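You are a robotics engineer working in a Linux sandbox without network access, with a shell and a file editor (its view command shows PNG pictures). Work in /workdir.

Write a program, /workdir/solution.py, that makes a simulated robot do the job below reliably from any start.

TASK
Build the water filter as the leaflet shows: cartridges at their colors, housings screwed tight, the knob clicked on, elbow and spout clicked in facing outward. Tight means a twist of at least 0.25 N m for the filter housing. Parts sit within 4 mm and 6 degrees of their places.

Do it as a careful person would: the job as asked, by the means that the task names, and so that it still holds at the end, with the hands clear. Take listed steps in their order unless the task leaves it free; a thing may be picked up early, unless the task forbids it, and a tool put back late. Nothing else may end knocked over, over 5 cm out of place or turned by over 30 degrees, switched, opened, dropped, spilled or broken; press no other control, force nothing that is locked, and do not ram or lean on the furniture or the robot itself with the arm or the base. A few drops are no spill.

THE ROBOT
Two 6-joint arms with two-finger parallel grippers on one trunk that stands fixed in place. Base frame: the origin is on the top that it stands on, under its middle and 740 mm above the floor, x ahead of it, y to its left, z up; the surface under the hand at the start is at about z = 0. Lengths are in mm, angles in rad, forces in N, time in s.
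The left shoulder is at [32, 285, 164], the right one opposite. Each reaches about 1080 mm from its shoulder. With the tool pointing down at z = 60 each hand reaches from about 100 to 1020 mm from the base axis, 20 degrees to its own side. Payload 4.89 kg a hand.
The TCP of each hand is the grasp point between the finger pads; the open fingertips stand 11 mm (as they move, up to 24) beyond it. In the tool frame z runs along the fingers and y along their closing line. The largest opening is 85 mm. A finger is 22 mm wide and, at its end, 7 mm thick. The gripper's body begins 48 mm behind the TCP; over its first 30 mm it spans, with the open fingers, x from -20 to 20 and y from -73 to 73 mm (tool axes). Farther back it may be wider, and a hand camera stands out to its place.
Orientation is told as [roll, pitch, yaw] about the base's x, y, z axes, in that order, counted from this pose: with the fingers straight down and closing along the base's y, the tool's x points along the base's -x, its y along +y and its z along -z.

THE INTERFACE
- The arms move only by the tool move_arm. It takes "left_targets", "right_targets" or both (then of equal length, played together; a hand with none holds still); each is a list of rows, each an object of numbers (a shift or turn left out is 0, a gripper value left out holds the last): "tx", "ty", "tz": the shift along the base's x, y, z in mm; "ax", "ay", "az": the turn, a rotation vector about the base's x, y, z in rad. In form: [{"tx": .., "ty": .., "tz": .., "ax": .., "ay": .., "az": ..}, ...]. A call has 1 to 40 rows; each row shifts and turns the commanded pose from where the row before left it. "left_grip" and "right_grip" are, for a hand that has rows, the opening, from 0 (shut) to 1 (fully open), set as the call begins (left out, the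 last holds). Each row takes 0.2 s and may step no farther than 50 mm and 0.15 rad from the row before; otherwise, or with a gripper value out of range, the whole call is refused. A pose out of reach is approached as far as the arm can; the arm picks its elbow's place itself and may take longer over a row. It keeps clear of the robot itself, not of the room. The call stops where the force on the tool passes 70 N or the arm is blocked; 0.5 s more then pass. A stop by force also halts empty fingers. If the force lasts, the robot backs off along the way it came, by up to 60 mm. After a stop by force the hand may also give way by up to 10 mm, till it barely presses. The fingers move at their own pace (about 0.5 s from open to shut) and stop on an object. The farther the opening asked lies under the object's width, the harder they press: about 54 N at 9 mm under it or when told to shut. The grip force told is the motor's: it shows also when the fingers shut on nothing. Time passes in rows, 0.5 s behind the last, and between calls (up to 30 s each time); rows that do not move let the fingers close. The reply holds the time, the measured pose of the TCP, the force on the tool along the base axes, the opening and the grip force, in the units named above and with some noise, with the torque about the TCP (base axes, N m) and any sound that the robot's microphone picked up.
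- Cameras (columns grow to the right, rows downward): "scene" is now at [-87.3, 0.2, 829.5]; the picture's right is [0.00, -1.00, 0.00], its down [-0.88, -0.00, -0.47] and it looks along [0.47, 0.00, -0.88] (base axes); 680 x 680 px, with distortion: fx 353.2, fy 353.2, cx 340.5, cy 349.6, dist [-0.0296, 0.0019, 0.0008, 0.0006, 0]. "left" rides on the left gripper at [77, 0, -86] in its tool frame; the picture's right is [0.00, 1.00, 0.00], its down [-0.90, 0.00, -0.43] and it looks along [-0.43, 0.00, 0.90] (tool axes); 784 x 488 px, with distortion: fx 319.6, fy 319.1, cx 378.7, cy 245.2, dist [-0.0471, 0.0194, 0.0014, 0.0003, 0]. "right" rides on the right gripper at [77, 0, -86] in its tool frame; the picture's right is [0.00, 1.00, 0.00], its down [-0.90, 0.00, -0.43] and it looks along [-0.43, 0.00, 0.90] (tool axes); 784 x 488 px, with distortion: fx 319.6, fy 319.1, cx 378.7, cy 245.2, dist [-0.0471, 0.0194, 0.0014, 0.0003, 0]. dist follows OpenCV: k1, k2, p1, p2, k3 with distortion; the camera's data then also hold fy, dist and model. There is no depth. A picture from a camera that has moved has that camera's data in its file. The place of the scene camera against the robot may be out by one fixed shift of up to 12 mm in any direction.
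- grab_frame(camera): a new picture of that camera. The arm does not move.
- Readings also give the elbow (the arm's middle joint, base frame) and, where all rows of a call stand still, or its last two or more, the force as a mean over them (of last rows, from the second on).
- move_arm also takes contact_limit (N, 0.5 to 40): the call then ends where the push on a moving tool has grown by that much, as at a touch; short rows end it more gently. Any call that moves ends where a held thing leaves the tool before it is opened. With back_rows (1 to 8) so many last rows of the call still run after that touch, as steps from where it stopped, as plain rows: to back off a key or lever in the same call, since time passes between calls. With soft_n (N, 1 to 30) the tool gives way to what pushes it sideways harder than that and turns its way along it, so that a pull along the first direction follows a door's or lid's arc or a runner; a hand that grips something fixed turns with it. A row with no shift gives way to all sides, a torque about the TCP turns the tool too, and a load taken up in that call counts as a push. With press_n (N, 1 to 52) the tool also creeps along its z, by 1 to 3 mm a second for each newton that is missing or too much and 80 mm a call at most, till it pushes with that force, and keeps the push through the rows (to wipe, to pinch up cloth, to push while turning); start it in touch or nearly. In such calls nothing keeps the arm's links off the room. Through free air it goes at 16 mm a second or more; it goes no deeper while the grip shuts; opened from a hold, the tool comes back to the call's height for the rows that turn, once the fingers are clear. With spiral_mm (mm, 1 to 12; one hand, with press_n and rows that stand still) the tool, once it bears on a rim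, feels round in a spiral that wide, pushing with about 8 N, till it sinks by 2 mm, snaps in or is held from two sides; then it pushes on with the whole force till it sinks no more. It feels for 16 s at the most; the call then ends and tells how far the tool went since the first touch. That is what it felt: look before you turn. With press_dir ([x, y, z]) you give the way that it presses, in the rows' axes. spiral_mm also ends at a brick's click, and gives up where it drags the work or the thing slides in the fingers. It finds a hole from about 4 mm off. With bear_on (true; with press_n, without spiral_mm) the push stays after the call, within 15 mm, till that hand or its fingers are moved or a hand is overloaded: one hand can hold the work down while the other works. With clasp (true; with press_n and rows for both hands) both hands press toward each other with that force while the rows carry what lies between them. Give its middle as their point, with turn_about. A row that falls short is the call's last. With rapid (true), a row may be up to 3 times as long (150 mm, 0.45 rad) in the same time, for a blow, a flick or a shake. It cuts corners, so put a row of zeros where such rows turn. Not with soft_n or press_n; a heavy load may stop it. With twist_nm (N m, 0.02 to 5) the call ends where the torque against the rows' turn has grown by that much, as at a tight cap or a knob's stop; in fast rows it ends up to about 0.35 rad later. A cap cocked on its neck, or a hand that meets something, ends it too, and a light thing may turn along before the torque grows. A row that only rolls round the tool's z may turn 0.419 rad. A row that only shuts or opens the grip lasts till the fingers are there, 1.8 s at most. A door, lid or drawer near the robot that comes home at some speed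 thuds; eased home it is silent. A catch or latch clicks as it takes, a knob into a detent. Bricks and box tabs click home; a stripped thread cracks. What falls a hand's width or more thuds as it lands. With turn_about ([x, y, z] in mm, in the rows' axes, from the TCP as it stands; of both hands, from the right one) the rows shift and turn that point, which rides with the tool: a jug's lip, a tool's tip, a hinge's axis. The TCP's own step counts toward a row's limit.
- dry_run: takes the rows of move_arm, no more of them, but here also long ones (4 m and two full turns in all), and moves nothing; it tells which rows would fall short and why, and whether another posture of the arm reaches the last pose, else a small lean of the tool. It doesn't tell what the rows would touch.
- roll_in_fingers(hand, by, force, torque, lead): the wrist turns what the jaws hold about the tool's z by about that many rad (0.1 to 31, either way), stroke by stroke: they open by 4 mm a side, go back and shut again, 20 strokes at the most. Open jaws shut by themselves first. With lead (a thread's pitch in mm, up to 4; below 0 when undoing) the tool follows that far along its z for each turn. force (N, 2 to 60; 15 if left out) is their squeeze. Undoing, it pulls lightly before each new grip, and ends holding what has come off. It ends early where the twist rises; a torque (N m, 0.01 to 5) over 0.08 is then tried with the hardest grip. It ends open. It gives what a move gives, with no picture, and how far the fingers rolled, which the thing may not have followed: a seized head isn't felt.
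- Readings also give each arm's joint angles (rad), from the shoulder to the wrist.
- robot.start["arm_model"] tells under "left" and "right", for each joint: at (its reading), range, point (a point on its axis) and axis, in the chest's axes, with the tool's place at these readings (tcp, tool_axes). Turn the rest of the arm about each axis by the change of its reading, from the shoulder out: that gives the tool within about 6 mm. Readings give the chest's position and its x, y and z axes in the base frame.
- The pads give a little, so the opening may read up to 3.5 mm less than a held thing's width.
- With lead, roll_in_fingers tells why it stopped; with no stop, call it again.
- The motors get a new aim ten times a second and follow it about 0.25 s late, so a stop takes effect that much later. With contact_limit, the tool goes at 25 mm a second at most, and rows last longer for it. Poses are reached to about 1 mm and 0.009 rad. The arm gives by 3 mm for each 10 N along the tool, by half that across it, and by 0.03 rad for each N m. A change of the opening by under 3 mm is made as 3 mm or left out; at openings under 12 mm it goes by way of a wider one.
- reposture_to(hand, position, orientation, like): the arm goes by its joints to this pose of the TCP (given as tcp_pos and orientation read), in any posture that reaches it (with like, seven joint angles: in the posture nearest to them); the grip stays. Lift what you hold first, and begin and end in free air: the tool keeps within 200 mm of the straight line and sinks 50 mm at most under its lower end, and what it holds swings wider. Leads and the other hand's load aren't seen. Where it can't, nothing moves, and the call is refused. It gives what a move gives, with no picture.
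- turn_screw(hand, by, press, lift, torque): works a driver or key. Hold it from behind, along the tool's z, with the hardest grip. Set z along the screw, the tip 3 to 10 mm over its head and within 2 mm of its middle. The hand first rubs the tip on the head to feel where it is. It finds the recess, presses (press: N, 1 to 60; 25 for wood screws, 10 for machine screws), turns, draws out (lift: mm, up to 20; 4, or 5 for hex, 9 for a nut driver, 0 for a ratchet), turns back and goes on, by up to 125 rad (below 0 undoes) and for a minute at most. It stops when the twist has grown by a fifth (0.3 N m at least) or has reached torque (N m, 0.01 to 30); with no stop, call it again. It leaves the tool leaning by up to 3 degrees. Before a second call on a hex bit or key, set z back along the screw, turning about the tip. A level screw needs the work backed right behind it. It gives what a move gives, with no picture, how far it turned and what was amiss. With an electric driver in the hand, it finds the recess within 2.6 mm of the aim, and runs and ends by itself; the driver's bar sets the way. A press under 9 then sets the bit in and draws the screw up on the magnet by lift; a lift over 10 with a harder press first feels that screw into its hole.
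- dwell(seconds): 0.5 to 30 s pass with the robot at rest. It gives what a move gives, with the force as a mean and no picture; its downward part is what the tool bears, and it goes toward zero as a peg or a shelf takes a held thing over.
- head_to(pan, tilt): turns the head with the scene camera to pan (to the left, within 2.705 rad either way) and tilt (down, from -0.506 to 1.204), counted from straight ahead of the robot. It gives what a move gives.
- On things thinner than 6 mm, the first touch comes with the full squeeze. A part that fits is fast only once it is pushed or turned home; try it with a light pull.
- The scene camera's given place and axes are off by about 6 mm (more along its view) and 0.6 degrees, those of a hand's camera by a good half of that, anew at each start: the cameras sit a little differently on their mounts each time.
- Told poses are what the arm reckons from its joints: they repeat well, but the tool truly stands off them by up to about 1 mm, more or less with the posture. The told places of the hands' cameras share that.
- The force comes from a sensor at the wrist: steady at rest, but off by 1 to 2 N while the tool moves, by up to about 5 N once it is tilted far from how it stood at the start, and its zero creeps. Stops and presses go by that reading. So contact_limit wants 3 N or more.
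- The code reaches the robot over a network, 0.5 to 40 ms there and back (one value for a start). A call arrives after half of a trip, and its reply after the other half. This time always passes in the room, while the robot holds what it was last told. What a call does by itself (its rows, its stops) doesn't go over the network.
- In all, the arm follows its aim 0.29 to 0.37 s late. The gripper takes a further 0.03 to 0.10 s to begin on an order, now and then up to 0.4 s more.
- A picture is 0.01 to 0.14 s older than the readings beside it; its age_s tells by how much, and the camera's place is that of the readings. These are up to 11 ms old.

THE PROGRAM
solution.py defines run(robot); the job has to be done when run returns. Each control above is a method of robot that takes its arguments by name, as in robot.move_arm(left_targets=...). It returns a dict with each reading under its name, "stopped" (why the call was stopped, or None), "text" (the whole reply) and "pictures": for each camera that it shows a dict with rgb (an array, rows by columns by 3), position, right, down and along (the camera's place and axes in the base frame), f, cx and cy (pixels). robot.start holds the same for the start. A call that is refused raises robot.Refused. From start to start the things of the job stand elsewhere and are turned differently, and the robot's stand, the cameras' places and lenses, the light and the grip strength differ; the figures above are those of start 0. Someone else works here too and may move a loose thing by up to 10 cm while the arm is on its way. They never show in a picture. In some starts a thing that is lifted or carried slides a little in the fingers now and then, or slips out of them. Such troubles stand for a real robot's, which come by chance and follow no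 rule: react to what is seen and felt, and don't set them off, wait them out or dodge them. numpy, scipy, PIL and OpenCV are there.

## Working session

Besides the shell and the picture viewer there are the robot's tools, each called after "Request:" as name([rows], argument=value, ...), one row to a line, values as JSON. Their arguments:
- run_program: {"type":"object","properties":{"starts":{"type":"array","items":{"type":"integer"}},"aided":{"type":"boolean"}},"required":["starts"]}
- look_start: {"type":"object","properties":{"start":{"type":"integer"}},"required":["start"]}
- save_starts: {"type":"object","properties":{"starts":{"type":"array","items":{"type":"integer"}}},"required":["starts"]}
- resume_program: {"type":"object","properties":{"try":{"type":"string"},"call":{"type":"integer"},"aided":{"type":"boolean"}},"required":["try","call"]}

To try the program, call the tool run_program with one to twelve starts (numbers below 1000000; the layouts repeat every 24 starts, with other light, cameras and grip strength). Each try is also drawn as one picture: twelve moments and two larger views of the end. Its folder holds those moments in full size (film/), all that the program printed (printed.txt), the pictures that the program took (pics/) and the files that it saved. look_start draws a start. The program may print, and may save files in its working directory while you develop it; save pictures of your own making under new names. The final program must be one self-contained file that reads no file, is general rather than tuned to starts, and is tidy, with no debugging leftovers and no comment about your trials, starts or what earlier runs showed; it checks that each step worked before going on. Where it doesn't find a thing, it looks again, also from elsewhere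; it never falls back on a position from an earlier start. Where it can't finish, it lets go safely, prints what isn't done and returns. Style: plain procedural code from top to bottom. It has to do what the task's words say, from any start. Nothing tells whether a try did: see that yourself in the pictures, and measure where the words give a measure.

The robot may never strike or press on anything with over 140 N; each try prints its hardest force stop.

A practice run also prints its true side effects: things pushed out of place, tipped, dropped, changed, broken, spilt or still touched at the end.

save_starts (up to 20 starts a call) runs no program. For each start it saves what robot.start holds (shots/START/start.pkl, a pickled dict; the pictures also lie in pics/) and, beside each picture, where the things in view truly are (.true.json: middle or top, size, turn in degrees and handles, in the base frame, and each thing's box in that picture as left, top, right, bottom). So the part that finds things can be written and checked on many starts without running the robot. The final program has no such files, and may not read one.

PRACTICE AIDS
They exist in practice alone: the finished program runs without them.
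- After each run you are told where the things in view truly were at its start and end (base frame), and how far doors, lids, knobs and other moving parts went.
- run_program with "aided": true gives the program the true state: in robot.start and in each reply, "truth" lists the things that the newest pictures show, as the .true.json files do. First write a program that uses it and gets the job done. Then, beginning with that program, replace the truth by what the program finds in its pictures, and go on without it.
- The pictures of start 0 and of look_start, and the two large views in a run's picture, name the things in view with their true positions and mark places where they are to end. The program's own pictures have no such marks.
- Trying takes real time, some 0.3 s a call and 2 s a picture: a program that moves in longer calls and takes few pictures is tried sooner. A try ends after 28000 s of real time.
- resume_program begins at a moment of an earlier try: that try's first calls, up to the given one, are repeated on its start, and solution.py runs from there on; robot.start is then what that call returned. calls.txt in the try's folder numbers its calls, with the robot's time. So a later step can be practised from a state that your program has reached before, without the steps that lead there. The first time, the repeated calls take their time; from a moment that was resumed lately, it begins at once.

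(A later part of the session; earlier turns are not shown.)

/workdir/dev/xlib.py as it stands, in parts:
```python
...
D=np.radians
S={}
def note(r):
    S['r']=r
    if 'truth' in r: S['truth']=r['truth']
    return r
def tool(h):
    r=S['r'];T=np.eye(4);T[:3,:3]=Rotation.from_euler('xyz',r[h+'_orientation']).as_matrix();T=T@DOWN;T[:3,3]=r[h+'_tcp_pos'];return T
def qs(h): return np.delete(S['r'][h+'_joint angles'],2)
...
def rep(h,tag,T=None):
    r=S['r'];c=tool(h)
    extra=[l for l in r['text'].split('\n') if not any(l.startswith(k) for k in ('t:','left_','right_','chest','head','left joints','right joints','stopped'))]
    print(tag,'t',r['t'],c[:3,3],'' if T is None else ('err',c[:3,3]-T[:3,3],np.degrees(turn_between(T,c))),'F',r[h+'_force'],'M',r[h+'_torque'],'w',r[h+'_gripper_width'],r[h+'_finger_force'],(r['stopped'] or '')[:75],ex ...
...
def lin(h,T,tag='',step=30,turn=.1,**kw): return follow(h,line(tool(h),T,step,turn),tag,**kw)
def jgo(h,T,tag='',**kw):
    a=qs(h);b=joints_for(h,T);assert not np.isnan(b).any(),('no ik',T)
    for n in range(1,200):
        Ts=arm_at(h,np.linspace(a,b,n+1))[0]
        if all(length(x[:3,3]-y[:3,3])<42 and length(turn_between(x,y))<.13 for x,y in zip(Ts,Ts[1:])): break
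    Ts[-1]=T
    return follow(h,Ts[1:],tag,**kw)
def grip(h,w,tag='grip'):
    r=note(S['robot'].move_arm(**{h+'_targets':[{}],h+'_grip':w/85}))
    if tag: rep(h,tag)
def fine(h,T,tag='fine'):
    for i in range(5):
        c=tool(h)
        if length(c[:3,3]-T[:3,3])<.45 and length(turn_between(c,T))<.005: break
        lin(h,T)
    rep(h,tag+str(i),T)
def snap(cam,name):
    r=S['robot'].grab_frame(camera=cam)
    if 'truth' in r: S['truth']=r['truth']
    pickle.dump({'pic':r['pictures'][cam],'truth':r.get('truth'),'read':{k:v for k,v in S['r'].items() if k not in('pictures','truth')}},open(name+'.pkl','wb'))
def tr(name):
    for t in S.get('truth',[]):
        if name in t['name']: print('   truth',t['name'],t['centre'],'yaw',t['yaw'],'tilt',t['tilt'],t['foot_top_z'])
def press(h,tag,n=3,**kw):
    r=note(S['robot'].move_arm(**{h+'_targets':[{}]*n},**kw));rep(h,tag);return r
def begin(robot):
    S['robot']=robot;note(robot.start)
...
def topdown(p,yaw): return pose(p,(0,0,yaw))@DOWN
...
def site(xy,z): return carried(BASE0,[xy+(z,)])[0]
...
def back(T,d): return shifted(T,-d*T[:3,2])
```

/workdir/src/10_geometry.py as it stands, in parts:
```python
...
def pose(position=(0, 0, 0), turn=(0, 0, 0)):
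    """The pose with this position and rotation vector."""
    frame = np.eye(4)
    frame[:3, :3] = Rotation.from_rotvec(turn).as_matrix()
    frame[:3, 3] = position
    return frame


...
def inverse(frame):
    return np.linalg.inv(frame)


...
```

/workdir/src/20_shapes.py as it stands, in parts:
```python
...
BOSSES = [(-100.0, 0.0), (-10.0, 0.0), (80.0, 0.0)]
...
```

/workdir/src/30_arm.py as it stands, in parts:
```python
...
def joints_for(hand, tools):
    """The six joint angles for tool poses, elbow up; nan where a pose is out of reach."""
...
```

```bash
cd /workdir; cat src/10_geometry.py src/20_shapes.py src/30_arm.py
```

```text
"""Builds the water filter in the leaflet's order: elbow, seal rings, cartridges, housings, knob, spout.

Lengths are in mm and angles in rad. A pose is a 4 x 4 matrix. A part's frame has its origin at the
middle of its foot, z up its axis and x along its nozzle or hook. All that is known about the robot
and the things on the table is kept in one dict, called job.
"""
import itertools

import cv2
import numpy as np
from scipy.spatial.transform import Rotation


# ---------------------------------------------------------------- poses

def pose(position=(0, 0, 0), turn=(0, 0, 0)):
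    """The pose with this position and rotation vector."""
    frame = np.eye(4)
    frame[:3, :3] = Rotation.from_rotvec(turn).as_matrix()
    frame[:3, 3] = position
    return frame


def spin(angle):
    return pose(turn=(0, 0, angle))


def pitch(angle):
    return pose(turn=(0, angle, 0))


def shifted(frame, shift):
    moved = frame.copy()
    moved[..., :3, 3] += shift
    return moved


def raised(frame, height):
    return shifted(frame, (0, 0, height))


def inverse(frame):
    return np.linalg.inv(frame)


def carried(frame, points):
    """Points given in a frame (or in each of several frames), in that frame's parent."""
    return np.asarray(points, float) @ np.swapaxes(frame[..., :3, :3], -1, -2) + frame[..., None, :3, 3]


def turn_between(first, second):
    return Rotation.from_matrix(second[:3, :3] @ first[:3, :3].T).as_rotvec()


def length(vectors):
    return np.sqrt(np.sum(np.square(vectors), axis=-1))


def unit(vectors):
    return vectors / np.maximum(length(vectors), 1e-9)[..., None]


def heading(vector):
    return np.arctan2(vector[1], vector[0])


def wrapped(angle):
    return (angle + np.pi) % (2 * np.pi) - np.pi


def circle(count):
    return np.arange(count) * 2 * np.pi / count


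def line(first, second, step=5.0, turn=0.05):
    """Poses on the straight way from one pose to another, without the first."""
    shift, rotation = second[:3, 3] - first[:3, 3], turn_between(first, second)
    count = int(max(1, np.ceil(length(shift) / step), np.ceil(length(rotation) / turn)))
    share = np.arange(1, count + 1)[:, None] / count
    frames = np.tile(first, (count, 1, 1))
    frames[:, :3, :3] = Rotation.from_rotvec(share * rotation).as_matrix() @ first[:3, :3]
    return shifted(frames, share * shift)


# ---------------------------------------------------------------- the shapes of the things

def turned(colour, profile, at=(0, 0, 0), axis=(0, 0, 1), bore=0.0, rims=True):
    """A round solid, from its (height, radius) profile along an axis."""
    heights, radii = np.array(profile, float).T
    return dict(colour=colour, heights=heights, radii=radii, at=np.array(at, float),
                axis=unit(np.array(axis, float)), bore=bore, rims=rims)


def block(colour, low, high):
    return dict(colour=colour, low=np.array(low, float), high=np.array(high, float))


def tube(colour, points, radius):
    return [turned(colour, [(0, radius), (length(b - a), radius)], a, b - a, rims=False)
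            for a, b in zip(points, points[1:])]


def cartridge(colour):
    return [turned(colour, [(1, 18.6), (88.8, 18.6), (90, 17.4)])]


# Places on the base, whose x runs from the inlet to the outlet.
DECK, SOCKET_TOP, STEM_TOP, BOSS_TOP, PEG_TOP = 30.0, 45.0, 40.5, 49.0, 65.0
INLET, OUTLET, STEM = (-162.0, 0.0), (152.0, 24.0), (152.0, -26.0)
BOSSES = [(-100.0, 0.0), (-10.0, 0.0), (80.0, 0.0)]
CARTRIDGES = ["white cartridge", "black cartridge", "green cartridge"]
PIN = 14.0
HOOK = np.array([(0, 0, 88)] + [(33 - 33 * np.cos(a), 0, 124 + 33 * np.sin(a)) for a in np.linspace(0, np.pi, 7)]
                + [(66, 0, 114)])

SHAPES = {
    "base": [block("white", (-184.4, -51.4, 1), (184.4, 51.4, 28.6)),
             turned("white", [(DECK, 4), (STEM_TOP, 4)], STEM + (0,))]
            + [turned("grey", [(DECK, 20.7), (46, 20.7), (BOSS_TOP, 18.5)], at + (0,)) for at in BOSSES]
            + [turned("grey", [(48, 6.5), (62.5, 6.5), (PEG_TOP, 4.5)], at + (0,)) for at in BOSSES]
            + [turned("grey", [(DECK, 12), (SOCKET_TOP, 12)], at + (0,)) for at in (INLET, OUTLET)],
    "elbow": [turned("blue", [(0, 3.5), (1.2, 4.7), (PIN + 0.5, 4.7)]),
              turned("blue", [(PIN, 11), (42.5, 11), (45, 8.5)]),
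              turned("white", [(9.5, 7.1), (20.6, 7.1)], (0, 0, 33), (1, 0, 0)),
              turned("white", [(20.2, 5.3), (28.8, 4.8)], (0, 0, 33), (1, 0, 0))],
    "ring": [turned("red", [(1.2, 27), (3.8, 27)], bore=21.9)],
    "white cartridge": cartridge("white"),
    "black cartridge": cartridge("black"),
    "green cartridge": cartridge("green"),
    "housing": [turned("blue", [(0, 27.9), (16.6, 27.9)], bore=22.5),
                turned("clear", [(16.6, 25), (92.6, 25)], rims=False),
                turned("blue", [(92.6, 26.7), (112, 26.7), (113.5, 25.2)])],
    "knob": [turned("black", [(0, 13), (20, 13), (21.5, 11.5)])],
    "spout": [turned("metal", [(0, 4.7), (PIN + 0.5, 4.7)]),
              turned("metal", [(PIN, 14), (18, 14)]),
              turned("metal", [(17.5, 9), (86, 9), (89, 4.5)])] + tube("metal", HOOK, 4.2),
    "holder": [block("wood", (-55, -26, 0), (55, 26, 22))],
    "rest": [block("wood", (-110, -11, 0), (110, 11, 12))],
}


def distance_to(solids, points, hollow=False):
    """How far points, given in a thing's frame, lie outside its solids (below 0: inside)."""
    nearest = np.full(points.shape[:-1], np.inf)
    for solid in solids:
        if "low" in solid:
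            beyond = np.maximum(solid["low"] - points, points - solid["high"])
        else:
            offset = points - solid["at"]
            height = offset @ solid["axis"]
            radius = np.sqrt(np.maximum(np.sum(offset * offset, axis=-1) - height ** 2, 0))
            across = radius - np.interp(height, solid["heights"], solid["radii"])
            if hollow and solid["bore"]:
                across = np.maximum(across, solid["bore"] - radius)
            beyond = np.stack([across, np.maximum(solid["heights"][0] - height, height - solid["heights"][-1])], -1)
        nearest = np.minimum(nearest, length(np.maximum(beyond, 0)) + np.minimum(beyond.max(axis=-1), 0))
    return nearest


# ---------------------------------------------------------------- the arms

SIDE = {"left": 1.0, "right": -1.0}
OTHER = {"left": "right", "right": "left"}
DOWN = np.diag([-1.0, 1.0, -1.0, 1.0])
UP = np.array([0.0, 0.0, 1.0])
# The left arm's measures; the right arm is its mirror image.
SHOULDER = np.array([60.0, 420.0, 164.0])
UPPER_ARM, FOREARM, WRIST_ASIDE, WRIST_AHEAD, HAND_LENGTH = 425.0, 392.0, 134.0, 100.0, 242.0
JOINT_LOW = np.array([-1.6, -1.3, 0.35, -1.05, 0.3, -3.0])
JOINT_HIGH = np.array([1.6, 1.6, 2.78, 4.6, 2.6, 3.0])
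FULL_OPENING = 85.0


def joints_for(hand, tools):
    """The six joint angles for tool poses, elbow up; nan where a pose is out of reach."""
    mirror = np.array([1, SIDE[hand], 1])
    tool_x, tool_z = tools[..., :3, 0] * mirror, tools[..., :3, 2] * mirror
    wrist = tools[..., :3, 3] * mirror - SHOULDER - HAND_LENGTH * tool_z
    with np.errstate(invalid="ignore", divide="ignore"):
        bearing = np.arctan2(wrist[..., 1], wrist[..., 0]) + np.arcsin(WRIST_ASIDE / length(wrist[..., :2]))
        ahead = np.stack([np.cos(bearing), np.sin(bearing), 0 * bearing], -1)
        aside = np.cross(UP, ahead)
        link = np.cross(tool_z, aside)
        bend = np.arctan2(length(link), -np.sum(tool_z * aside, -1))
        link = unit(link)
        end = wrist - WRIST_AHEAD * link
        out, up = np.sum(end * ahead, -1), end[..., 2]
        elbow = np.arccos((out ** 2 + up ** 2 - UPPER_ARM ** 2 - FOREARM ** 2) / (2 * UPPER_ARM * FOREARM))
        lift = np.arctan2(out, up) - np.arctan2(FOREARM * np.sin(elbow), UPPER_ARM + FOREARM * np.cos(elbow))
        nod = lift + elbow + np.arctan2(link[..., 2], np.sum(link * ahead, -1))
        roll = np.arctan2(np.sum(np.cross(tool_z, link) * tool_x, -1), -np.sum(link * tool_x, -1))
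        joints = np.stack([-bearing, lift, elbow, nod, bend, roll], -1)
        joints[~np.all((joints > JOINT_LOW) & (joints < JOINT_HIGH), -1)] = np.nan
    return joints


def arm_at(hand, joints):
    """For rows of joint angles: the tool poses, and spheres (centres, radii) that fill the arm up to the hand."""
    swing, lift, elbow, nod, bend, roll = np.atleast_2d(joints).T[..., None]
    ahead = np.hstack([np.cos(swing), -np.sin(swing), 0 * swing])
    aside = np.cross(UP, ahead)
    knee = SHOULDER + UPPER_ARM * (np.sin(lift) * ahead + np.cos(lift) * UP)
    end = knee + FOREARM * (np.sin(lift + elbow) * ahead + np.cos(lift + elbow) * UP)
    link = np.cos(lift + elbow - nod) * ahead - np.sin(lift + elbow - nod) * UP
    wrist = end - WRIST_ASIDE * aside + WRIST_AHEAD * link
    tool_z = -np.cos(bend) * aside - np.sin(bend) * np.cross(link, aside)
    tool_x = -np.cos(roll) * link + np.sin(roll) * np.cross(tool_z, link)
    mirror = np.array([1, SIDE[hand], 1])
    tools = np.tile(np.eye(4), (len(swing), 1, 1))
    tools[:, :3, 0], tools[:, :3, 2] = tool_x * mirror, tool_z * mirror
    tools[:, :3, 1] = np.cross(tools[:, :3, 2], tools[:, :3, 0])
    tools[:, :3, 3] = (wrist + HAND_LENGTH * tool_z) * mirror
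    rods = [(SHOULDER - 140 * UP + 0 * aside, SHOULDER + 0 * aside, 72, 4),
            (SHOULDER - 80 * aside, SHOULDER - 185 * aside, 82, 5),
            (SHOULDER - 138 * aside, knee - 138 * aside, 58, 8),
            (knee - 150 * aside, knee, 66, 4),
            (knee, end, 46, 9),
            (end + 20 * aside, end - 100 * aside, 44, 4),
            (wrist - (WRIST_AHEAD + 20) * link, wrist - 20 * tool_z, 44, 4)]
    centres = np.concatenate([np.linspace(a, b, count, axis=1) for a, b, _, count in rods], axis=1)
    radii = np.concatenate([np.full(count, float(radius)) for _, _, radius, count in rods])
    return tools, centres * mirror, radii


def fingertip(opening):
    """How far the fingertips stand beyond the TCP; the fingers swing on links."""
    return np.sqrt(57.5 ** 2 - (opening / 2 - 5.6) ** 2) - 32.8
```

```bash
cd /workdir; cat dev/xlib.py; cat dev/mk.sh; cat dev/x3.py
```

```text
import pickle
np.set_printoptions(precision=2, suppress=True, linewidth=170)
D=np.radians
S={}
def note(r):
    S['r']=r
    if 'truth' in r: S['truth']=r['truth']
    return r
def tool(h):
    r=S['r'];T=np.eye(4);T[:3,:3]=Rotation.from_euler('xyz',r[h+'_orientation']).as_matrix();T=T@DOWN;T[:3,3]=r[h+'_tcp_pos'];return T
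def qs(h): return np.delete(S['r'][h+'_joint angles'],2)
def rows(h,Ts):
    out=[];a=tool(h)
    for b in Ts:
        out.append(dict(zip(('tx','ty','tz','ax','ay','az'),map(float,np.r_[b[:3,3]-a[:3,3],turn_between(a,b)]))));a=b
    return out
def rep(h,tag,T=None):
    r=S['r'];c=tool(h)
    extra=[l for l in r['text'].split('\n') if not any(l.startswith(k) for k in ('t:','left_','right_','chest','head','left joints','right joints','stopped'))]
    print(tag,'t',r['t'],c[:3,3],'' if T is None else ('err',c[:3,3]-T[:3,3],np.degrees(turn_between(T,c))),'F',r[h+'_force'],'M',r[h+'_torque'],'w',r[h+'_gripper_width'],r[h+'_finger_force'],(r['stopped'] or '')[:75],extra or '')
def follow(h,Ts,tag='',grip=None,**kw):
    R=rows(h,Ts)
    while R:
        a={h+'_targets':R[:40]};R=R[40:]
        if grip is not None: a[h+'_grip']=grip/85
        r=note(S['robot'].move_arm(**a,**kw))
        if r['stopped']: break
    if tag: rep(h,tag,Ts[-1])
    return r
def lin(h,T,tag='',step=30,turn=.1,**kw): return follow(h,line(tool(h),T,step,turn),tag,**kw)
def jgo(h,T,tag='',**kw):
    a=qs(h);b=joints_for(h,T);assert not np.isnan(b).any(),('no ik',T)
    for n in range(1,200):
        Ts=arm_at(h,np.linspace(a,b,n+1))[0]
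        if all(length(x[:3,3]-y[:3,3])<42 and length(turn_between(x,y))<.13 for x,y in zip(Ts,Ts[1:])): break
    Ts[-1]=T
    return follow(h,Ts[1:],tag,**kw)
def grip(h,w,tag='grip'):
    r=note(S['robot'].move_arm(**{h+'_targets':[{}],h+'_grip':w/85}))
    if tag: rep(h,tag)
def fine(h,T,tag='fine'):
    for i in range(5):
        c=tool(h)
        if length(c[:3,3]-T[:3,3])<.45 and length(turn_between(c,T))<.005: break
        lin(h,T)
    rep(h,tag+str(i),T)
def snap(cam,name):
    r=S['robot'].grab_frame(camera=cam)
    if 'truth' in r: S['truth']=r['truth']
    pickle.dump({'pic':r['pictures'][cam],'truth':r.get('truth'),'read':{k:v for k,v in S['r'].items() if k not in('pictures','truth')}},open(name+'.pkl','wb'))
def tr(name):
    for t in S.get('truth',[]):
        if name in t['name']: print('   truth',t['name'],t['centre'],'yaw',t['yaw'],'tilt',t['tilt'],t['foot_top_z'])
def press(h,tag,n=3,**kw):
    r=note(S['robot'].move_arm(**{h+'_targets':[{}]*n},**kw));rep(h,tag);return r
def begin(robot):
    S['robot']=robot;note(robot.start)
def frame(x,z,p):
    T=np.eye(4);z=unit(np.array(z,float));x=np.array(x,float);x=unit(x-(x@z)*z);T[:3,0]=x;T[:3,2]=z;T[:3,1]=np.cross(z,x);T[:3,3]=p;return T
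def topdown(p,yaw): return pose(p,(0,0,yaw))@DOWN
def watch(h,target,dist,yaw,pit):
    T=spin(D(yaw))@pitch(-D(pit-25.5))@DOWN
    T[:3,3]=np.array(target)-dist*(T[:3,:3]@[-.4307,0,.9025])-T[:3,:3]@[77,0,-86];return T
def lying(p,head,slope,roll): return pose(p,(0,0,D(head)))@pitch(D(90+slope))@spin(D(roll))
BASE0=pose((177.3,-10.2,0),(0,0,D(88.9)))
def site(xy,z): return carried(BASE0,[xy+(z,)])[0]
def tiltgrasp(P,zc,alpha,w,low=1.5,back=0.0,xoff=0.0):
    """tool pose for a lying part P: leaning alpha deg from vertical toward the part's top; lowest pad corner at height low under axis height zc"""
    a=P[:3,2].copy();a[2]=0;a=unit(a)
    z=-np.cos(D(alpha))*UP-np.sin(D(alpha))*a
    T=frame(UP,z,(0,0,0))
    c=carried(P,[(xoff,0,zc)])[0];c[2]=low
    T[:3,3]=c+11*T[:3,0]-fingertip(w)*z
    return T
def back(T,d): return shifted(T,-d*T[:3,2])
cd /workdir; cat src/10* src/20* src/30* dev/xlib.py dev/$1 > solution.py
def run(robot):
    begin(robot);h='left'
    E=lying((320,222,28.1),39.1,0.4,0)
    a=E[:3,2];G=frame(-UP,-UP-a,carried(E,[(0,0,100)])[0])
    print(joints_for(h,G))
    jgo(h,raised(back(G,70),100),'above',grip=76)
    lin(h,back(G,70),'pre');snap(h,'pre')
    lin(h,G,'at');snap(h,'at');grip(h,42);snap(h,'closed');tr('housing')
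    H=inverse(tool(h))@E
    lin(h,raised(tool(h),200),'lift');press(h,'still');snap(h,'lifted');tr('housing')
    best=None
    for yaw in range(0,360,15):
        P=pose(site(BOSSES[0],50),(0,0,D(yaw)));T=P@inverse(H)
        print(yaw,joints_for(h,T),T[:3,2],T[:3,1])
        if T[0,2]<-.69: best=P
    print('H',H.tolist())
```

View /workdir/start0/pics/000_scene.png

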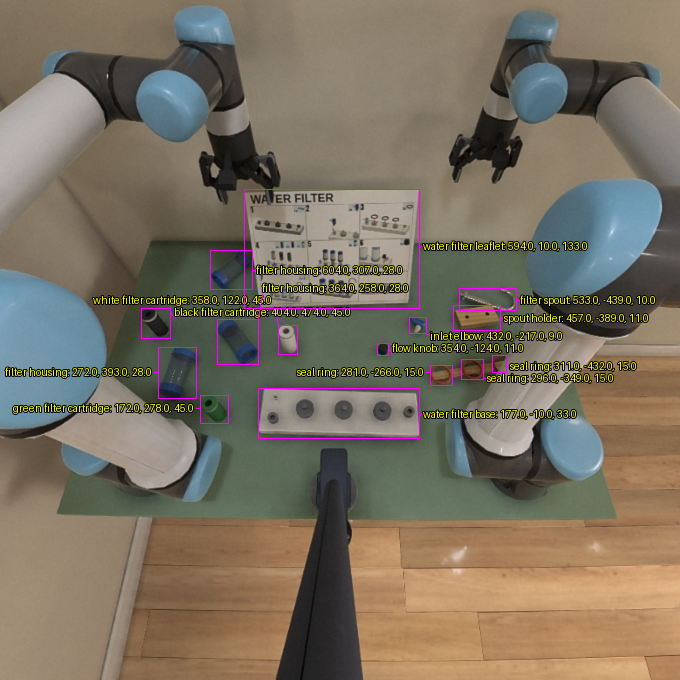

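```bash
cd /workdir; cat runs/019_start0/printed.txt | tail -50; tail -8 runs/019_start0/calls.txt; ls view; cat dev/cam.py dev/mont.py
```

```text
[-0.23  0.31  2.15  1.72  1.26 -2.81]
above t 178.4 [436.5 316.4 176.6] ('err', array([ 0.35,  0.01, -0.13]), array([-0.44, -0.35,  0.06])) F [0.8, 0.5, 0.3] M [0.02, 0.04, -0.09] w 76.0 0.1  ['hardest press of base, trunk or arm so far: 69 N', 'stops so far: 1']
pre t 179.9 [436.  316.7  76.7] ('err', array([-0.15,  0.31, -0.03]), array([ 0.03,  0.41, -0.1 ])) F [0.5, 0.8, 1.2] M [0.03, -0.05, -0.04] w 76.0 0.1  ['hardest press of base, trunk or arm so far: 69 N', 'stops so far: 1']
at t 181.2 [397.8 284.8  27.3] ('err', array([ 0.2 , -0.27, -0.1 ]), array([ 0.07, -0.08, -0.1 ])) F [0.5, 1.3, 1.4] M [-0.01, -0.05, 0.01] w 76.0 0.0  ['hardest press of base, trunk or arm so far: 69 N', 'stops so far: 1']
grip t 182.2 [397.9 284.8  27.6]  F [0.5, 1.4, 3.7] M [0.01, -0.08, 0.0] w 53.6 53.3  ['hardest press of base, trunk or arm so far: 69 N', 'stops so far: 1']
   truth filter housing [364.0, 257.0, 28.0] yaw 53.0 tilt 91 [-1.0, 56.0]
   truth filter housing [272.0, 393.0, 28.0] yaw 173.0 tilt 91 [-1.0, 56.0]
   truth filter housing [604.0, 307.0, 28.0] yaw -35.0 tilt 91 [-1.0, 56.0]
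lift t 184.3 [397.4 284.6 228. ] ('err', array([-0.5, -0.2,  0.4]), array([ 0.04, -0.04, -0.  ])) F [0.9, 0.8, -0.2] M [-0.01, 0.03, -0.08] w 53.6 54.0  ['hardest press of base, trunk or arm so far: 69 N', 'stops so far: 1']
still t 185.5 [397.7 284.7 227.9]  F [1.1, 1.0, -0.4] M [-0.03, 0.06, -0.09] w 53.6 53.5  ['hardest press of base, trunk or arm so far: 69 N', 'stops so far: 1']
   truth filter housing [364.0, 257.0, 228.0] yaw 54.0 tilt 91 [199.0, 257.0]
   truth filter housing [272.0, 393.0, 28.0] yaw 173.0 tilt 91 [-1.0, 56.0]
   truth filter housing [604.0, 307.0, 28.0] yaw -35.0 tilt 91 [-1.0, 56.0]
0 [ 1.42  0.31  2.    2.45  2.35 -1.78] [ 0.71  0.   -0.7 ] [ 0. -1. -0.]
15 [ 1.42  0.35  1.85  2.08  2.35 -1.41] [ 0.69  0.19 -0.7 ] [ 0.26 -0.97 -0.  ]
30 [ 1.41  0.41  1.69  1.76  2.3  -1.08] [ 0.62  0.36 -0.7 ] [ 0.5  -0.87 -0.  ]
45 [ 1.37  0.49  1.54  1.51  2.2  -0.81] [ 0.5  0.5 -0.7] [ 0.71 -0.71 -0.  ]
60 [ 1.33  0.55  1.4   1.32  2.08 -0.6 ] [ 0.35  0.62 -0.7 ] [ 0.87 -0.5  -0.  ]
75 [ 1.28  0.6   1.3   1.19  1.95 -0.41] [ 0.18  0.69 -0.7 ] [ 0.97 -0.26 -0.  ]
90 [ 1.22  0.64  1.24  1.11  1.82 -0.25] [-0.    0.71 -0.7 ] [ 1.  0. -0.]
105 [ 1.16  0.65  1.22  1.08  1.68 -0.11] [-0.19  0.69 -0.7 ] [ 0.97  0.26 -0.  ]
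120 [1.09 0.63 1.24 1.08 1.54 0.03] [-0.36  0.62 -0.7 ] [ 0.87  0.5  -0.  ]
135 [1.03 0.59 1.3  1.12 1.4  0.17] [-0.5  0.5 -0.7] [ 0.71  0.71 -0.  ]
150 [0.96 0.54 1.4  1.2  1.26 0.32] [-0.62  0.35 -0.7 ] [ 0.5   0.87 -0.  ]
165 [0.9  0.46 1.53 1.31 1.13 0.48] [-0.69  0.18 -0.7 ] [ 0.26  0.97 -0.  ]
180 [0.85 0.38 1.68 1.47 1.01 0.67] [-0.71 -0.   -0.7 ] [-0.  1. -0.]
195 [0.8  0.29 1.84 1.67 0.9  0.9 ] [-0.69 -0.19 -0.7 ] [-0.26  0.97 -0.  ]
210 [0.77 0.21 2.   1.94 0.82 1.19] [-0.62 -0.36 -0.7 ] [-0.5   0.87 -0.  ]
225 [0.76 0.14 2.16 2.27 0.78 1.53] [-0.5 -0.5 -0.7] [-0.71  0.71 -0.  ]
240 [0.77 0.11 2.29 2.65 0.81 1.91] [-0.35 -0.62 -0.7 ] [-0.87  0.5  -0.  ]
255 [0.81 0.12 2.38 2.98 0.92 2.29] [-0.18 -0.69 -0.7 ] [-0.97  0.26 -0.  ]
270 [0.9  0.13 2.42 3.23 1.11 2.63] [ 0.   -0.71 -0.7 ] [-1. -0. -0.]
285 [1.01 0.16 2.43 3.35 1.36 2.93] [ 0.19 -0.69 -0.7 ] [-0.97 -0.26 -0.  ]
300 [nan nan nan nan nan nan] [ 0.36 -0.62 -0.7 ] [-0.87 -0.5  -0.  ]
315 [ 1.25  0.22  2.33  3.28  1.9  -2.8 ] [ 0.5 -0.5 -0.7] [-0.71 -0.71 -0.  ]
330 [ 1.34  0.25  2.24  3.1   2.12 -2.5 ] [ 0.62 -0.35 -0.7 ] [-0.5  -0.87 -0.  ]
345 [ 1.4   0.28  2.13  2.81  2.27 -2.15] [ 0.69 -0.18 -0.7 ] [-0.26 -0.97 -0.  ]
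H [[0.7032927093320697, -0.0012926954753126566, 0.7108992150359749, -70.99451076525352], [1.2783266468876432e-05, -0.999998323566271, -0.0018310382945599293, -0.21071138342883344], [0.7109003902354712, 0.0012968434971703205, -0.7032915137835798, 70.51407690607027], [0.0, 0.0, 0.0, 1.0]]
169 179.9 s grab_frame
170 181.2 s move_arm
171 181.2 s grab_frame
172 182.2 s move_arm
173 182.2 s grab_frame
174 184.3 s move_arm
175 185.5 s move_arm
176 185.5 s grab_frame
a.png
all0.png
all1.png
all2.png
all3.png
b.png
c.png
import numpy as np,cv2,pickle,json
def project(p,P):
    P=np.asarray(P,float)
    d=P-p['position']
    x=d@p['right'];y=d@p['down'];z=d@p['along']
    x=x/z;y=y/z
    k1,k2,p1,p2,k3=p['dist']
    r2=x*x+y*y
    s=1+k1*r2+k2*r2*r2+k3*r2**3
    xd=x*s+2*p1*x*y+p2*(r2+2*x*x); yd=y*s+p1*(r2+2*y*y)+2*p2*x*y
    return np.stack([p['f']*xd+p['cx'],p['fy']*yd+p['cy']],-1)
def ray(p,uv):
    K=np.array([[p['f'],0,p['cx']],[0,p['fy'],p['cy']],[0,0,1]])
    n=cv2.undistortPointsIter(np.asarray(uv,float).reshape(-1,1,2),K,np.asarray(p['dist'],float),None,None,(3,30,1e-9)).reshape(-1,2)
    return n[:,:1]*p['right']+n[:,1:]*p['down']+p['along']
def onz(p,uv,z):
    d=ray(p,uv); return p['position']+d*((z-p['position'][2])/d[:,2])[:,None]
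def warp(p,o,u,v,nu,nv):
    a,b=np.meshgrid(np.arange(nu),np.arange(nv))
    P=np.array(o)+a[...,None]*np.array(u)+b[...,None]*np.array(v)
    q=project(p,P).astype(np.float32)
    return cv2.remap(p['rgb'],q[...,0],q[...,1],cv2.INTER_CUBIC)
def start(s): return pickle.load(open(f'/workdir/shots/{s}/start.pkl','rb'))
def truth(s):
    th={}
    for c in ['scene','left','right']:
        for t in json.load(open(f'/workdir/shots/{s}/pics/000_{c}.true.json'))['things']:
            th[(t['name'],tuple(t['centre']))]=t
    return list(th.values())
import sys,pickle,cv2,numpy as np
# usage: mont.py out cols scale rot180 files...
out,cols,scale,rot=sys.argv[1],int(sys.argv[2]),float(sys.argv[3]),int(sys.argv[4])
ims=[]
for f in sys.argv[5:]:
    im=pickle.load(open(f,'rb'))['pic']['rgb'][:,:,::-1].copy() if f.endswith('.pkl') else cv2.imread(f)
    if rot: im=im[::-1,::-1].copy()
    im=cv2.resize(im,None,fx=scale,fy=scale,interpolation=cv2.INTER_CUBIC if scale>1 else cv2.INTER_AREA)
    cv2.putText(im,f.split('/')[-1],(5,18),0,0.55,(0,255,255),1)
    ims.append(im)
H=max(i.shape[0] for i in ims);W=max(i.shape[1] for i in ims)
ims=[cv2.copyMakeBorder(i,0,H-i.shape[0],0,W-i.shape[1],0) for i in ims]
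while len(ims)%cols: ims.append(np.zeros_like(ims[0]))
cv2.imwrite('/workdir/view/'+out+'.png',np.vstack([np.hstack(ims[i:i+cols]) for i in range(0,len(ims),cols)]))
```

```bash
cd /workdir; cat > dev/x3.py <<'EOF'
def run(robot):
    begin(robot);h='left'
    H=np.array([[0.7032927093320697, -0.0012926954753126566, 0.7108992150359749, -70.99451076525352], [1.2783266468876432e-05, -0.999998323566271, -0.0018310382945599293, -0.21071138342883344], [0.7109003902354712, 0.0012968434971703205, -0.7032915137835798, 70.51407690607027], [0.0, 0.0, 0.0, 1.0]])
    snap('scene','s0');tr('base');tr('cartridge');tr('ring')
    at=site(BOSSES[0],0);print(at)
    P=lambda z:pose(at+[0,0,z],(0,0,np.pi))@inverse(H)
    jgo(h,P(250),'over')
    lin(h,P(150),'above');fine(h,P(150));snap('scene','s1');tr('housing');tr('white')
    for z in (130,110,90,70,55,45,35,28):
        r=lin(h,P(z),'z%d'%z,contact_limit=8)
        print('   part',(tool(h)@H)[:3,3])
        if r['stopped']: break
    press(h,'still');snap('scene','s2');tr('housing');tr('base')
    grip(h,76);snap('scene','s3');tr('housing');snap(h,'open')
    lin(h,back(tool(h),80),'back');snap(h,'back');tr('housing')
EOF
sh dev/mk.sh x3.py
```

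```text
(no output)
```

Request:
resume_program(try="019_start0", call=175, aided=true)

```text
start 0: the program ran to its end; ended at 205 s after 18 calls; force stops 0; side effects: none; picture: runs/020_start0/film.png
truly, at the start (base frame, mm): water filter base middle [177.0, -10.0, 33.0], turned 89.0 degrees; seal ring middle [281.0, -266.0, 15.0], turned -80.0 degrees; white filter cartridge middle [358.0, 122.0, 45.0], turned 51.0 degrees; seal ring middle [296.0, -349.0, 15.0], turned -80.0 degrees; black filter cartridge middle [404.0, 474.0, 45.0], turned -133.0 degrees; seal ring middle [311.0, -432.0, 15.0], turned -80.0 degrees; green filter cartridge middle [172.0, 278.0, 45.0], turned 60.0 degrees; filter housing middle [364.0, 258.0, 28.0], turned 39.0 degrees; filter housing middle [272.0, 393.0, 28.0], turned 173.0 degrees; filter housing middle [604.0, 307.0, 28.0], turned -35.0 degrees; inlet elbow middle [432.0, -217.0, 9.0], turned -32.0 degrees; flow knob middle [354.0, -124.0, 11.0], turned -126.0 degrees; filter spout middle [533.0, -439.0, 10.0], turned -20.0 degrees; water filter leaflet middle [594.0, 10.0, 133.0], turned -87.0 degrees; spout holder middle [457.0, -389.0, 11.0], turned -79.0 degrees
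truly, at the end (base frame, mm): water filter base middle [177.0, -10.0, 33.0], turned 89.0 degrees; seal ring middle [175.0, -110.0, 33.0], turned -90.0 degrees; white filter cartridge middle [176.0, -111.0, 95.0], turned -39.0 degrees; seal ring middle [300.0, -349.0, 15.0], turned -79.0 degrees; black filter cartridge middle [178.0, -21.0, 95.0], turned 136.0 degrees; seal ring middle [179.0, 70.0, 33.0], turned -87.0 degrees; green filter cartridge middle [190.0, 285.0, 45.0], turned 47.0 degrees; filter housing middle [175.0, -110.0, 101.0], turned 0.0 degrees; filter housing middle [604.0, 307.0, 28.0], turned -35.0 degrees; inlet elbow middle [174.0, -181.0, 55.0], turned 88.0 degrees; flow knob middle [354.0, -124.0, 11.0], turned -126.0 degrees; filter spout middle [533.0, -439.0, 10.0], turned -20.0 degrees; spout holder middle [457.0, -389.0, 11.0], turned -79.0 degrees; seal rest middle [300.0, -349.0, 6.0], turned -79.0 degrees; water filter leaflet middle [594.0, 10.0, 133.0], turned -87.0 degrees
r: 69 N', 'stops so far: 1']
   part [ 175.38 -109.38  110.04]
z90 t 197.0 [ 175.  -109.6  190.6] ('err', array([-0.58,  0.19,  0.54]), array([-0.02, -0.1 ,  0.01])) F [1.1, -0.1, -0.2] M [0.06, 0.06, -0.06] w 53.6 53.2  ['hardest press of base, trunk or arm so far: 69 N', 'stops so far: 1']
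   part [ 174.98 -110.02   90.54]
z70 t 198.4 [ 176.  -109.8  169.8] ('err', array([ 0.42, -0.01, -0.26]), array([-0.02, -0.1 ,  0.01])) F [0.8, 0.5, 0.0] M [-0.01, 0.03, -0.01] w 53.6 53.4  ['hardest press of base, trunk or arm so far: 69 N', 'stops so far: 1']
   part [ 175.98 -110.22   69.74]
z55 t 199.6 [ 175.7 -109.9  154.9] ('err', array([ 0.12, -0.11, -0.16]), array([-0.02,  0.36,  0.01])) F [0.6, 0.5, -0.2] M [-0.01, 0.03, 0.0] w 53.6 53.9  ['hardest press of base, trunk or arm so far: 69 N', 'stops so far: 1']
   part [ 174.88 -110.32   54.84]
z45 t 201.0 [ 176.  -110.2  144.9] ('err', array([ 0.42, -0.41, -0.16]), array([ 0.1, -0.1, -0. ])) F [1.4, -1.9, -2.0] M [0.13, 0.1, -0.06] w 53.6 53.7 stopped in row 1 (left hand): the force on the tool changed by as much as w ['hardest press of base, trunk or arm so far: 69 N', 'stops so far: 1']
   part [ 175.98 -110.41   44.84]
still t 202.2 [ 176.  -110.2  144.9]  F [1.7, -1.7, -1.9] M [0.11, 0.1, -0.05] w 53.6 53.4  ['hardest press of base, trunk or arm so far: 69 N', 'stops so far: 1']
   truth filter housing [175.0, -110.0, 101.0] yaw 0.0 tilt 0 [44.0, 158.0]
   truth filter housing [272.0, 393.0, 28.0] yaw 173.0 tilt 91 [-1.0, 56.0]
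   truth filter housing [604.0, 307.0, 28.0] yaw -35.0 tilt 91 [-1.0, 56.0]
   truth water filter base [177.0, -10.0, 33.0] yaw 89.0 tilt 0 [0.0, 65.0]
grip t 203.3 [ 175.7 -109.   144.7]  F [0.5, 0.0, 0.2] M [0.03, 0.06, -0.05] w 76.5 0.2  ['hardest press of base, trunk or arm so far: 69 N', 'stops so far: 1']
   truth filter housing [175.0, -110.0, 101.0] yaw 0.0 tilt 0 [44.0, 158.0]
   truth filter housing [272.0, 393.0, 28.0] yaw 173.0 tilt 91 [-1.0, 56.0]
   truth filter housing [604.0, 307.0, 28.0] yaw -35.0 tilt 91 [-1.0, 56.0]
back t 204.6 [ 233.  -109.4  201.4] ('err', array([ 0.53, -0.4 ,  0.34]), array([-0.04, -0.11,  0.04])) F [0.3, 0.3, 0.5] M [0.01, 0.03, -0.03] w 76.5 0.1  ['hardest press of base, trunk or arm so far: 69 N', 'stops so far: 1']
   truth filter housing [175.0, -110.0, 101.0] yaw 0.0 tilt 0 [44.0, 158.0]
   truth filter housing [272.0, 393.0, 28.0] yaw 173.0 tilt 91 [-1.0, 56.0]
   truth filter housing [604.0, 307.0, 28.0] yaw -35.0 tilt 91 [-1.0, 56.0]
```

```bash
cd /workdir; head -12 runs/020_start0/printed.txt | cut -c1-220; grep -n "stopped in" runs/020_start0/printed.txt | cut -c1-50; sed -i "s/'left joints','right joints','stopped'/'left joints','right joints','stopped','hardest','stops so'/; s/\[:75\]/[:160]/" dev/xlib.py; python3 dev/mont.py a 2 1 0 runs/020_start0/open.pkl runs/020_start0/back.pkl; tail -3 runs/020_start0/calls.txt
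```

```text
   truth water filter base [177.0, -10.0, 33.0] yaw 89.0 tilt 0 [0.0, 65.0]
   truth white filter cartridge [176.0, -111.0, 95.0] yaw -39.0 tilt 0 [50.0, 140.0]
   truth black filter cartridge [177.0, -21.0, 95.0] yaw 136.0 tilt 0 [50.0, 140.0]
   truth green filter cartridge [190.0, 285.0, 45.0] yaw 47.0 tilt 0 [0.0, 90.0]
   truth seal ring [175.0, -110.0, 33.0] yaw -90.0 tilt 0 [30.0, 35.0]
   truth seal ring [300.0, -349.0, 15.0] yaw -79.0 tilt 0 [12.0, 17.0]
   truth seal ring [179.0, 70.0, 33.0] yaw -87.0 tilt 0 [30.0, 35.0]
[ 175.38 -110.18    0.  ]
over t 190.4 [ 175.3 -109.9  349.5] ('err', array([-0.28, -0.11, -0.56]), array([-0.02,  0.18,  0.24])) F [1.1, 0.5, -0.7] M [-0.01, 0.13, -0.01] w 53.6 53.7  ['hardest press of base, trunk or arm so far: 69 N', 'stops s
above t 191.8 [ 176.  -109.1  249.8] ('err', array([ 0.42,  0.69, -0.26]), array([-0.1 , -0.22,  0.09])) F [0.4, 0.3, -0.2] M [0.02, 0.01, -0.03] w 53.6 53.7  ['hardest press of base, trunk or arm so far: 69 N', 'stops s
fine1 t 192.6 [ 175.7 -110.1  249.8] ('err', array([ 0.12, -0.31, -0.26]), array([-0.1 , -0.22,  0.09])) F [0.4, 0.6, -0.6] M [0.0, 0.03, 0.0] w 53.6 53.6  ['hardest press of base, trunk or arm so far: 69 N', 'stops so f
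   truth filter housing [176.0, -110.0, 206.0] yaw 0.0 tilt 0 [149.0, 263.0]
26:z45 t 201.0 [ 176.  -110.2  144.9] ('err', arra
191 203.4 s grab_frame
192 204.6 s move_arm
193 204.6 s grab_frame
```

View /workdir/view/a.png

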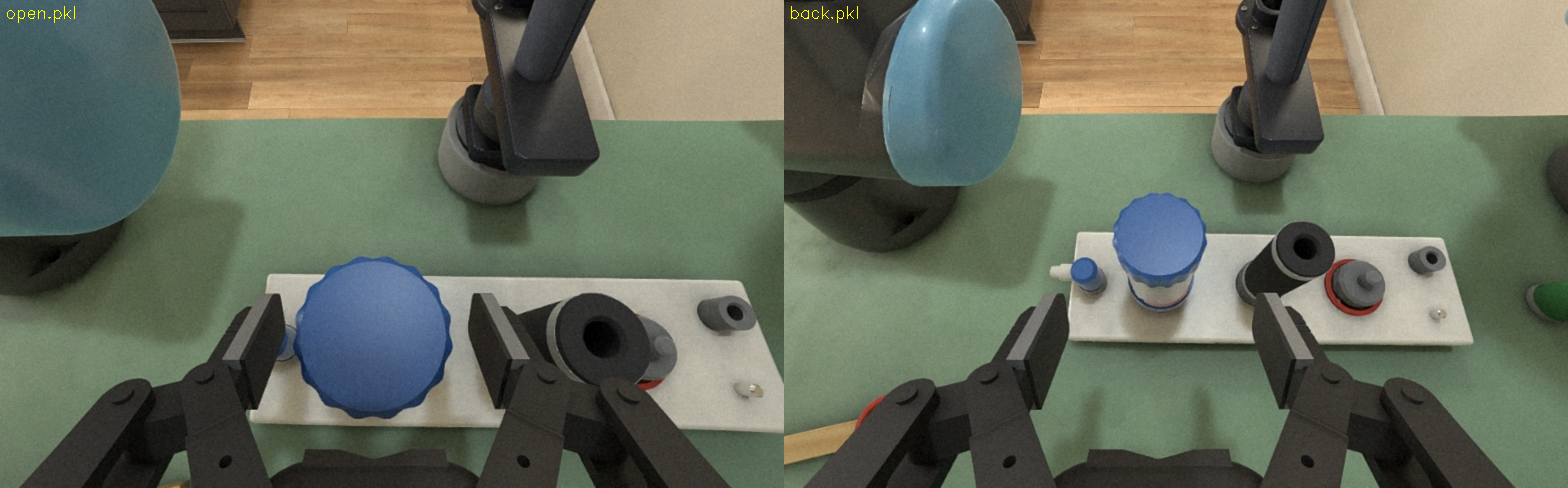

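```bash
cd /workdir; cat > dev/x3.py <<'EOF'
def run(robot):
    begin(robot);h='left'
    at=site(BOSSES[0],0)
    for yaw in range(0,360,45): print(yaw,joints_for(h,topdown(at+[0,0,200],D(yaw))))
    best=min((abs(joints_for(h,topdown(at+[0,0,200],D(y)))[5]+2.6),y) for y in range(0,360,5) if not np.isnan(joints_for(h,topdown(at+[0,0,200],D(y)))[5]))
    print(best)
    y=D(best[1])
    jgo(h,topdown(at+[0,0,230],y),'over',grip=70)
    lin(h,topdown(at+[0,0,156],y),'at');fine(h,topdown(at+[0,0,156],y))
    grip(h,48);press(h,'still');print(qs(h),S['r']["left joints allow a turn about the tool's z of"])
    for i in range(6):
        r=note(robot.move_arm(left_targets=[{'az':-.2}]*4,press_n=4,twist_nm=.15));rep(h,'turn%d'%i);print(qs(h)[5])
        snap('scene','s');tr('base');tr('housing')
        if r['stopped']:break
    print(r['text'])
EOF
sh dev/mk.sh x3.py
```

```text
(no output)
```

Request:
resume_program(try="020_start0", call=192, aided=true)

```text
start 0: the program ran to its end; ended at 220 s after 16 calls; force stops 0; side effects: wf housing0 is still touched; picture: runs/021_start0/film.png
truly, at the start (base frame, mm): water filter base middle [177.0, -10.0, 33.0], turned 89.0 degrees; seal ring middle [281.0, -266.0, 15.0], turned -80.0 degrees; white filter cartridge middle [358.0, 122.0, 45.0], turned 51.0 degrees; seal ring middle [296.0, -349.0, 15.0], turned -80.0 degrees; black filter cartridge middle [404.0, 474.0, 45.0], turned -133.0 degrees; seal ring middle [311.0, -432.0, 15.0], turned -80.0 degrees; green filter cartridge middle [172.0, 278.0, 45.0], turned 60.0 degrees; filter housing middle [364.0, 258.0, 28.0], turned 39.0 degrees; filter housing middle [272.0, 393.0, 28.0], turned 173.0 degrees; filter housing middle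 [604.0, 307.0, 28.0], turned -35.0 degrees; inlet elbow middle [432.0, -217.0, 9.0], turned -32.0 degrees; flow knob middle [354.0, -124.0, 11.0], turned -126.0 degrees; filter spout middle [533.0, -439.0, 10.0], turned -20.0 degrees; water filter leaflet middle [594.0, 10.0, 133.0], turned -87.0 degrees; spout holder middle [457.0, -389.0, 11.0], turned -79.0 degrees
truly, at the end (base frame, mm): water filter base middle [177.0, -10.0, 33.0], turned 89.0 degrees; seal ring middle [175.0, -110.0, 33.0], turned -90.0 degrees; white filter cartridge middle [176.0, -111.0, 95.0], turned -39.0 degrees; seal ring middle [300.0, -349.0, 15.0], turned -79.0 degrees; black filter cartridge middle [178.0, -21.0, 95.0], turned 136.0 degrees; seal ring middle [179.0, 70.0, 33.0], turned -87.0 degrees; green filter cartridge middle [190.0, 285.0, 45.0], turned 47.0 degrees; filter housing middle [175.0, -110.0, 101.0], turned -29.0 degrees; filter housing middle [272.0, 393.0, 28.0], turned 173.0 degrees; filter housing middle [604.0, 307.0, 28.0], turned -35.0 degrees; inlet elbow middle [174.0, -181.0, 55.0], turned 87.0 degrees; flow knob middle [354.0, -124.0, 11.0], turned -126.0 degrees; filter spout middle [533.0, -439.0, 10.0], turned -20.0 degrees; spout holder middle [457.0, -389.0, 11.0], turned -79.0 degrees; seal rest middle [300.0, -349.0, 6.0], turned -79.0 degrees; water filter leaflet middle [594.0, 10.0, 133.0], turned -87.0 degrees
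ow 1: joint 6 at its end (1 is at the shoulder); short by 0.0 mm and 0.192 rad)']
-3.063
   truth water filter base [177.0, -10.0, 33.0] yaw 89.0 tilt 0 [0.0, 65.0]
   truth filter housing [175.0, -110.0, 101.0] yaw -29.0 tilt 0 [44.0, 158.0]
   truth filter housing [272.0, 393.0, 28.0] yaw 173.0 tilt 91 [-1.0, 56.0]
   truth filter housing [604.0, 307.0, 28.0] yaw -35.0 tilt 91 [-1.0, 56.0]
turn4 t 219.4 [ 175.3 -110.1  155.6]  F [3.6, 4.3, 4.0] M [-0.03, 0.13, 0.03] w 54.0 26.3  ['left hand out of reach, approached as far as the arm can: row 1 (row 1: joint 6 at its end (1 is at the shoulder); short by 0.0 mm and 0.192 rad)']
-3.063
   truth water filter base [177.0, -10.0, 33.0] yaw 89.0 tilt 0 [0.0, 65.0]
   truth filter housing [175.0, -110.0, 101.0] yaw -29.0 tilt 0 [44.0, 158.0]
   truth filter housing [272.0, 393.0, 28.0] yaw 173.0 tilt 91 [-1.0, 56.0]
   truth filter housing [604.0, 307.0, 28.0] yaw -35.0 tilt 91 [-1.0, 56.0]
turn5 t 220.3 [ 175.3 -110.1  155.6]  F [3.6, 4.0, 4.3] M [0.03, 0.15, 0.04] w 54.0 25.8  ['left hand out of reach, approached as far as the arm can: row 1 (row 1: joint 6 at its end (1 is at the shoulder); short by 0.0 mm and 0.192 rad)']
-3.063
   truth water filter base [177.0, -10.0, 33.0] yaw 89.0 tilt 0 [0.0, 65.0]
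   truth filter housing [175.0, -110.0, 101.0] yaw -29.0 tilt 0 [44.0, 158.0]
   truth filter housing [272.0, 393.0, 28.0] yaw 173.0 tilt 91 [-1.0, 56.0]
   truth filter housing [604.0, 307.0, 28.0] yaw -35.0 tilt 91 [-1.0, 56.0]
t: 220.3
left_tcp_pos: [175.3, -110.1, 155.6]
left_orientation: [0.002, -0.002, 2.112]
left_force: [3.6, 4.0, 4.3]
left_torque: [0.03, 0.15, 0.04]
left_gripper_width: 54.0
left_finger_force: 25.8
left_joint angles: [1.107, 0.188, 0.0, 1.869, 2.056, 1.569, -3.063]
left_elbow: [88.9, 345.0, 580.9]
left hand out of reach, approached as far as the arm can: row 1 (row 1: joint 6 at its end (1 is at the shoulder); short by 0.0 mm and 0.192 rad)
right_tcp_pos: [420.3, -329.4, 300.4]
right_orientation: [-0.002, -0.002, 0.0]
right_force: [-0.4, -0.6, -1.2]
right_torque: [0.09, -0.06, 0.0]
right_gripper_width: 12.8
right_finger_force: 0.2
right_joint angles: [-0.12, -0.349, 0.0, 1.974, 1.627, 1.573, -0.12]
right_elbow: [-82.9, -396.0, 564.1]
left joints allow a turn about the tool's z of: [0.0, -6.109]
chest position: [0.1, 0.2, 164.1]
chest axes: [[1.0, 0.0, 0.0], [0.0, 1.0, 0.0], [0.0, 0.0, 1.0]]
head pan, tilt: [0.002, 1.082]
hardest press of base, trunk or arm so far: 69 N
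stops so far: 1
```

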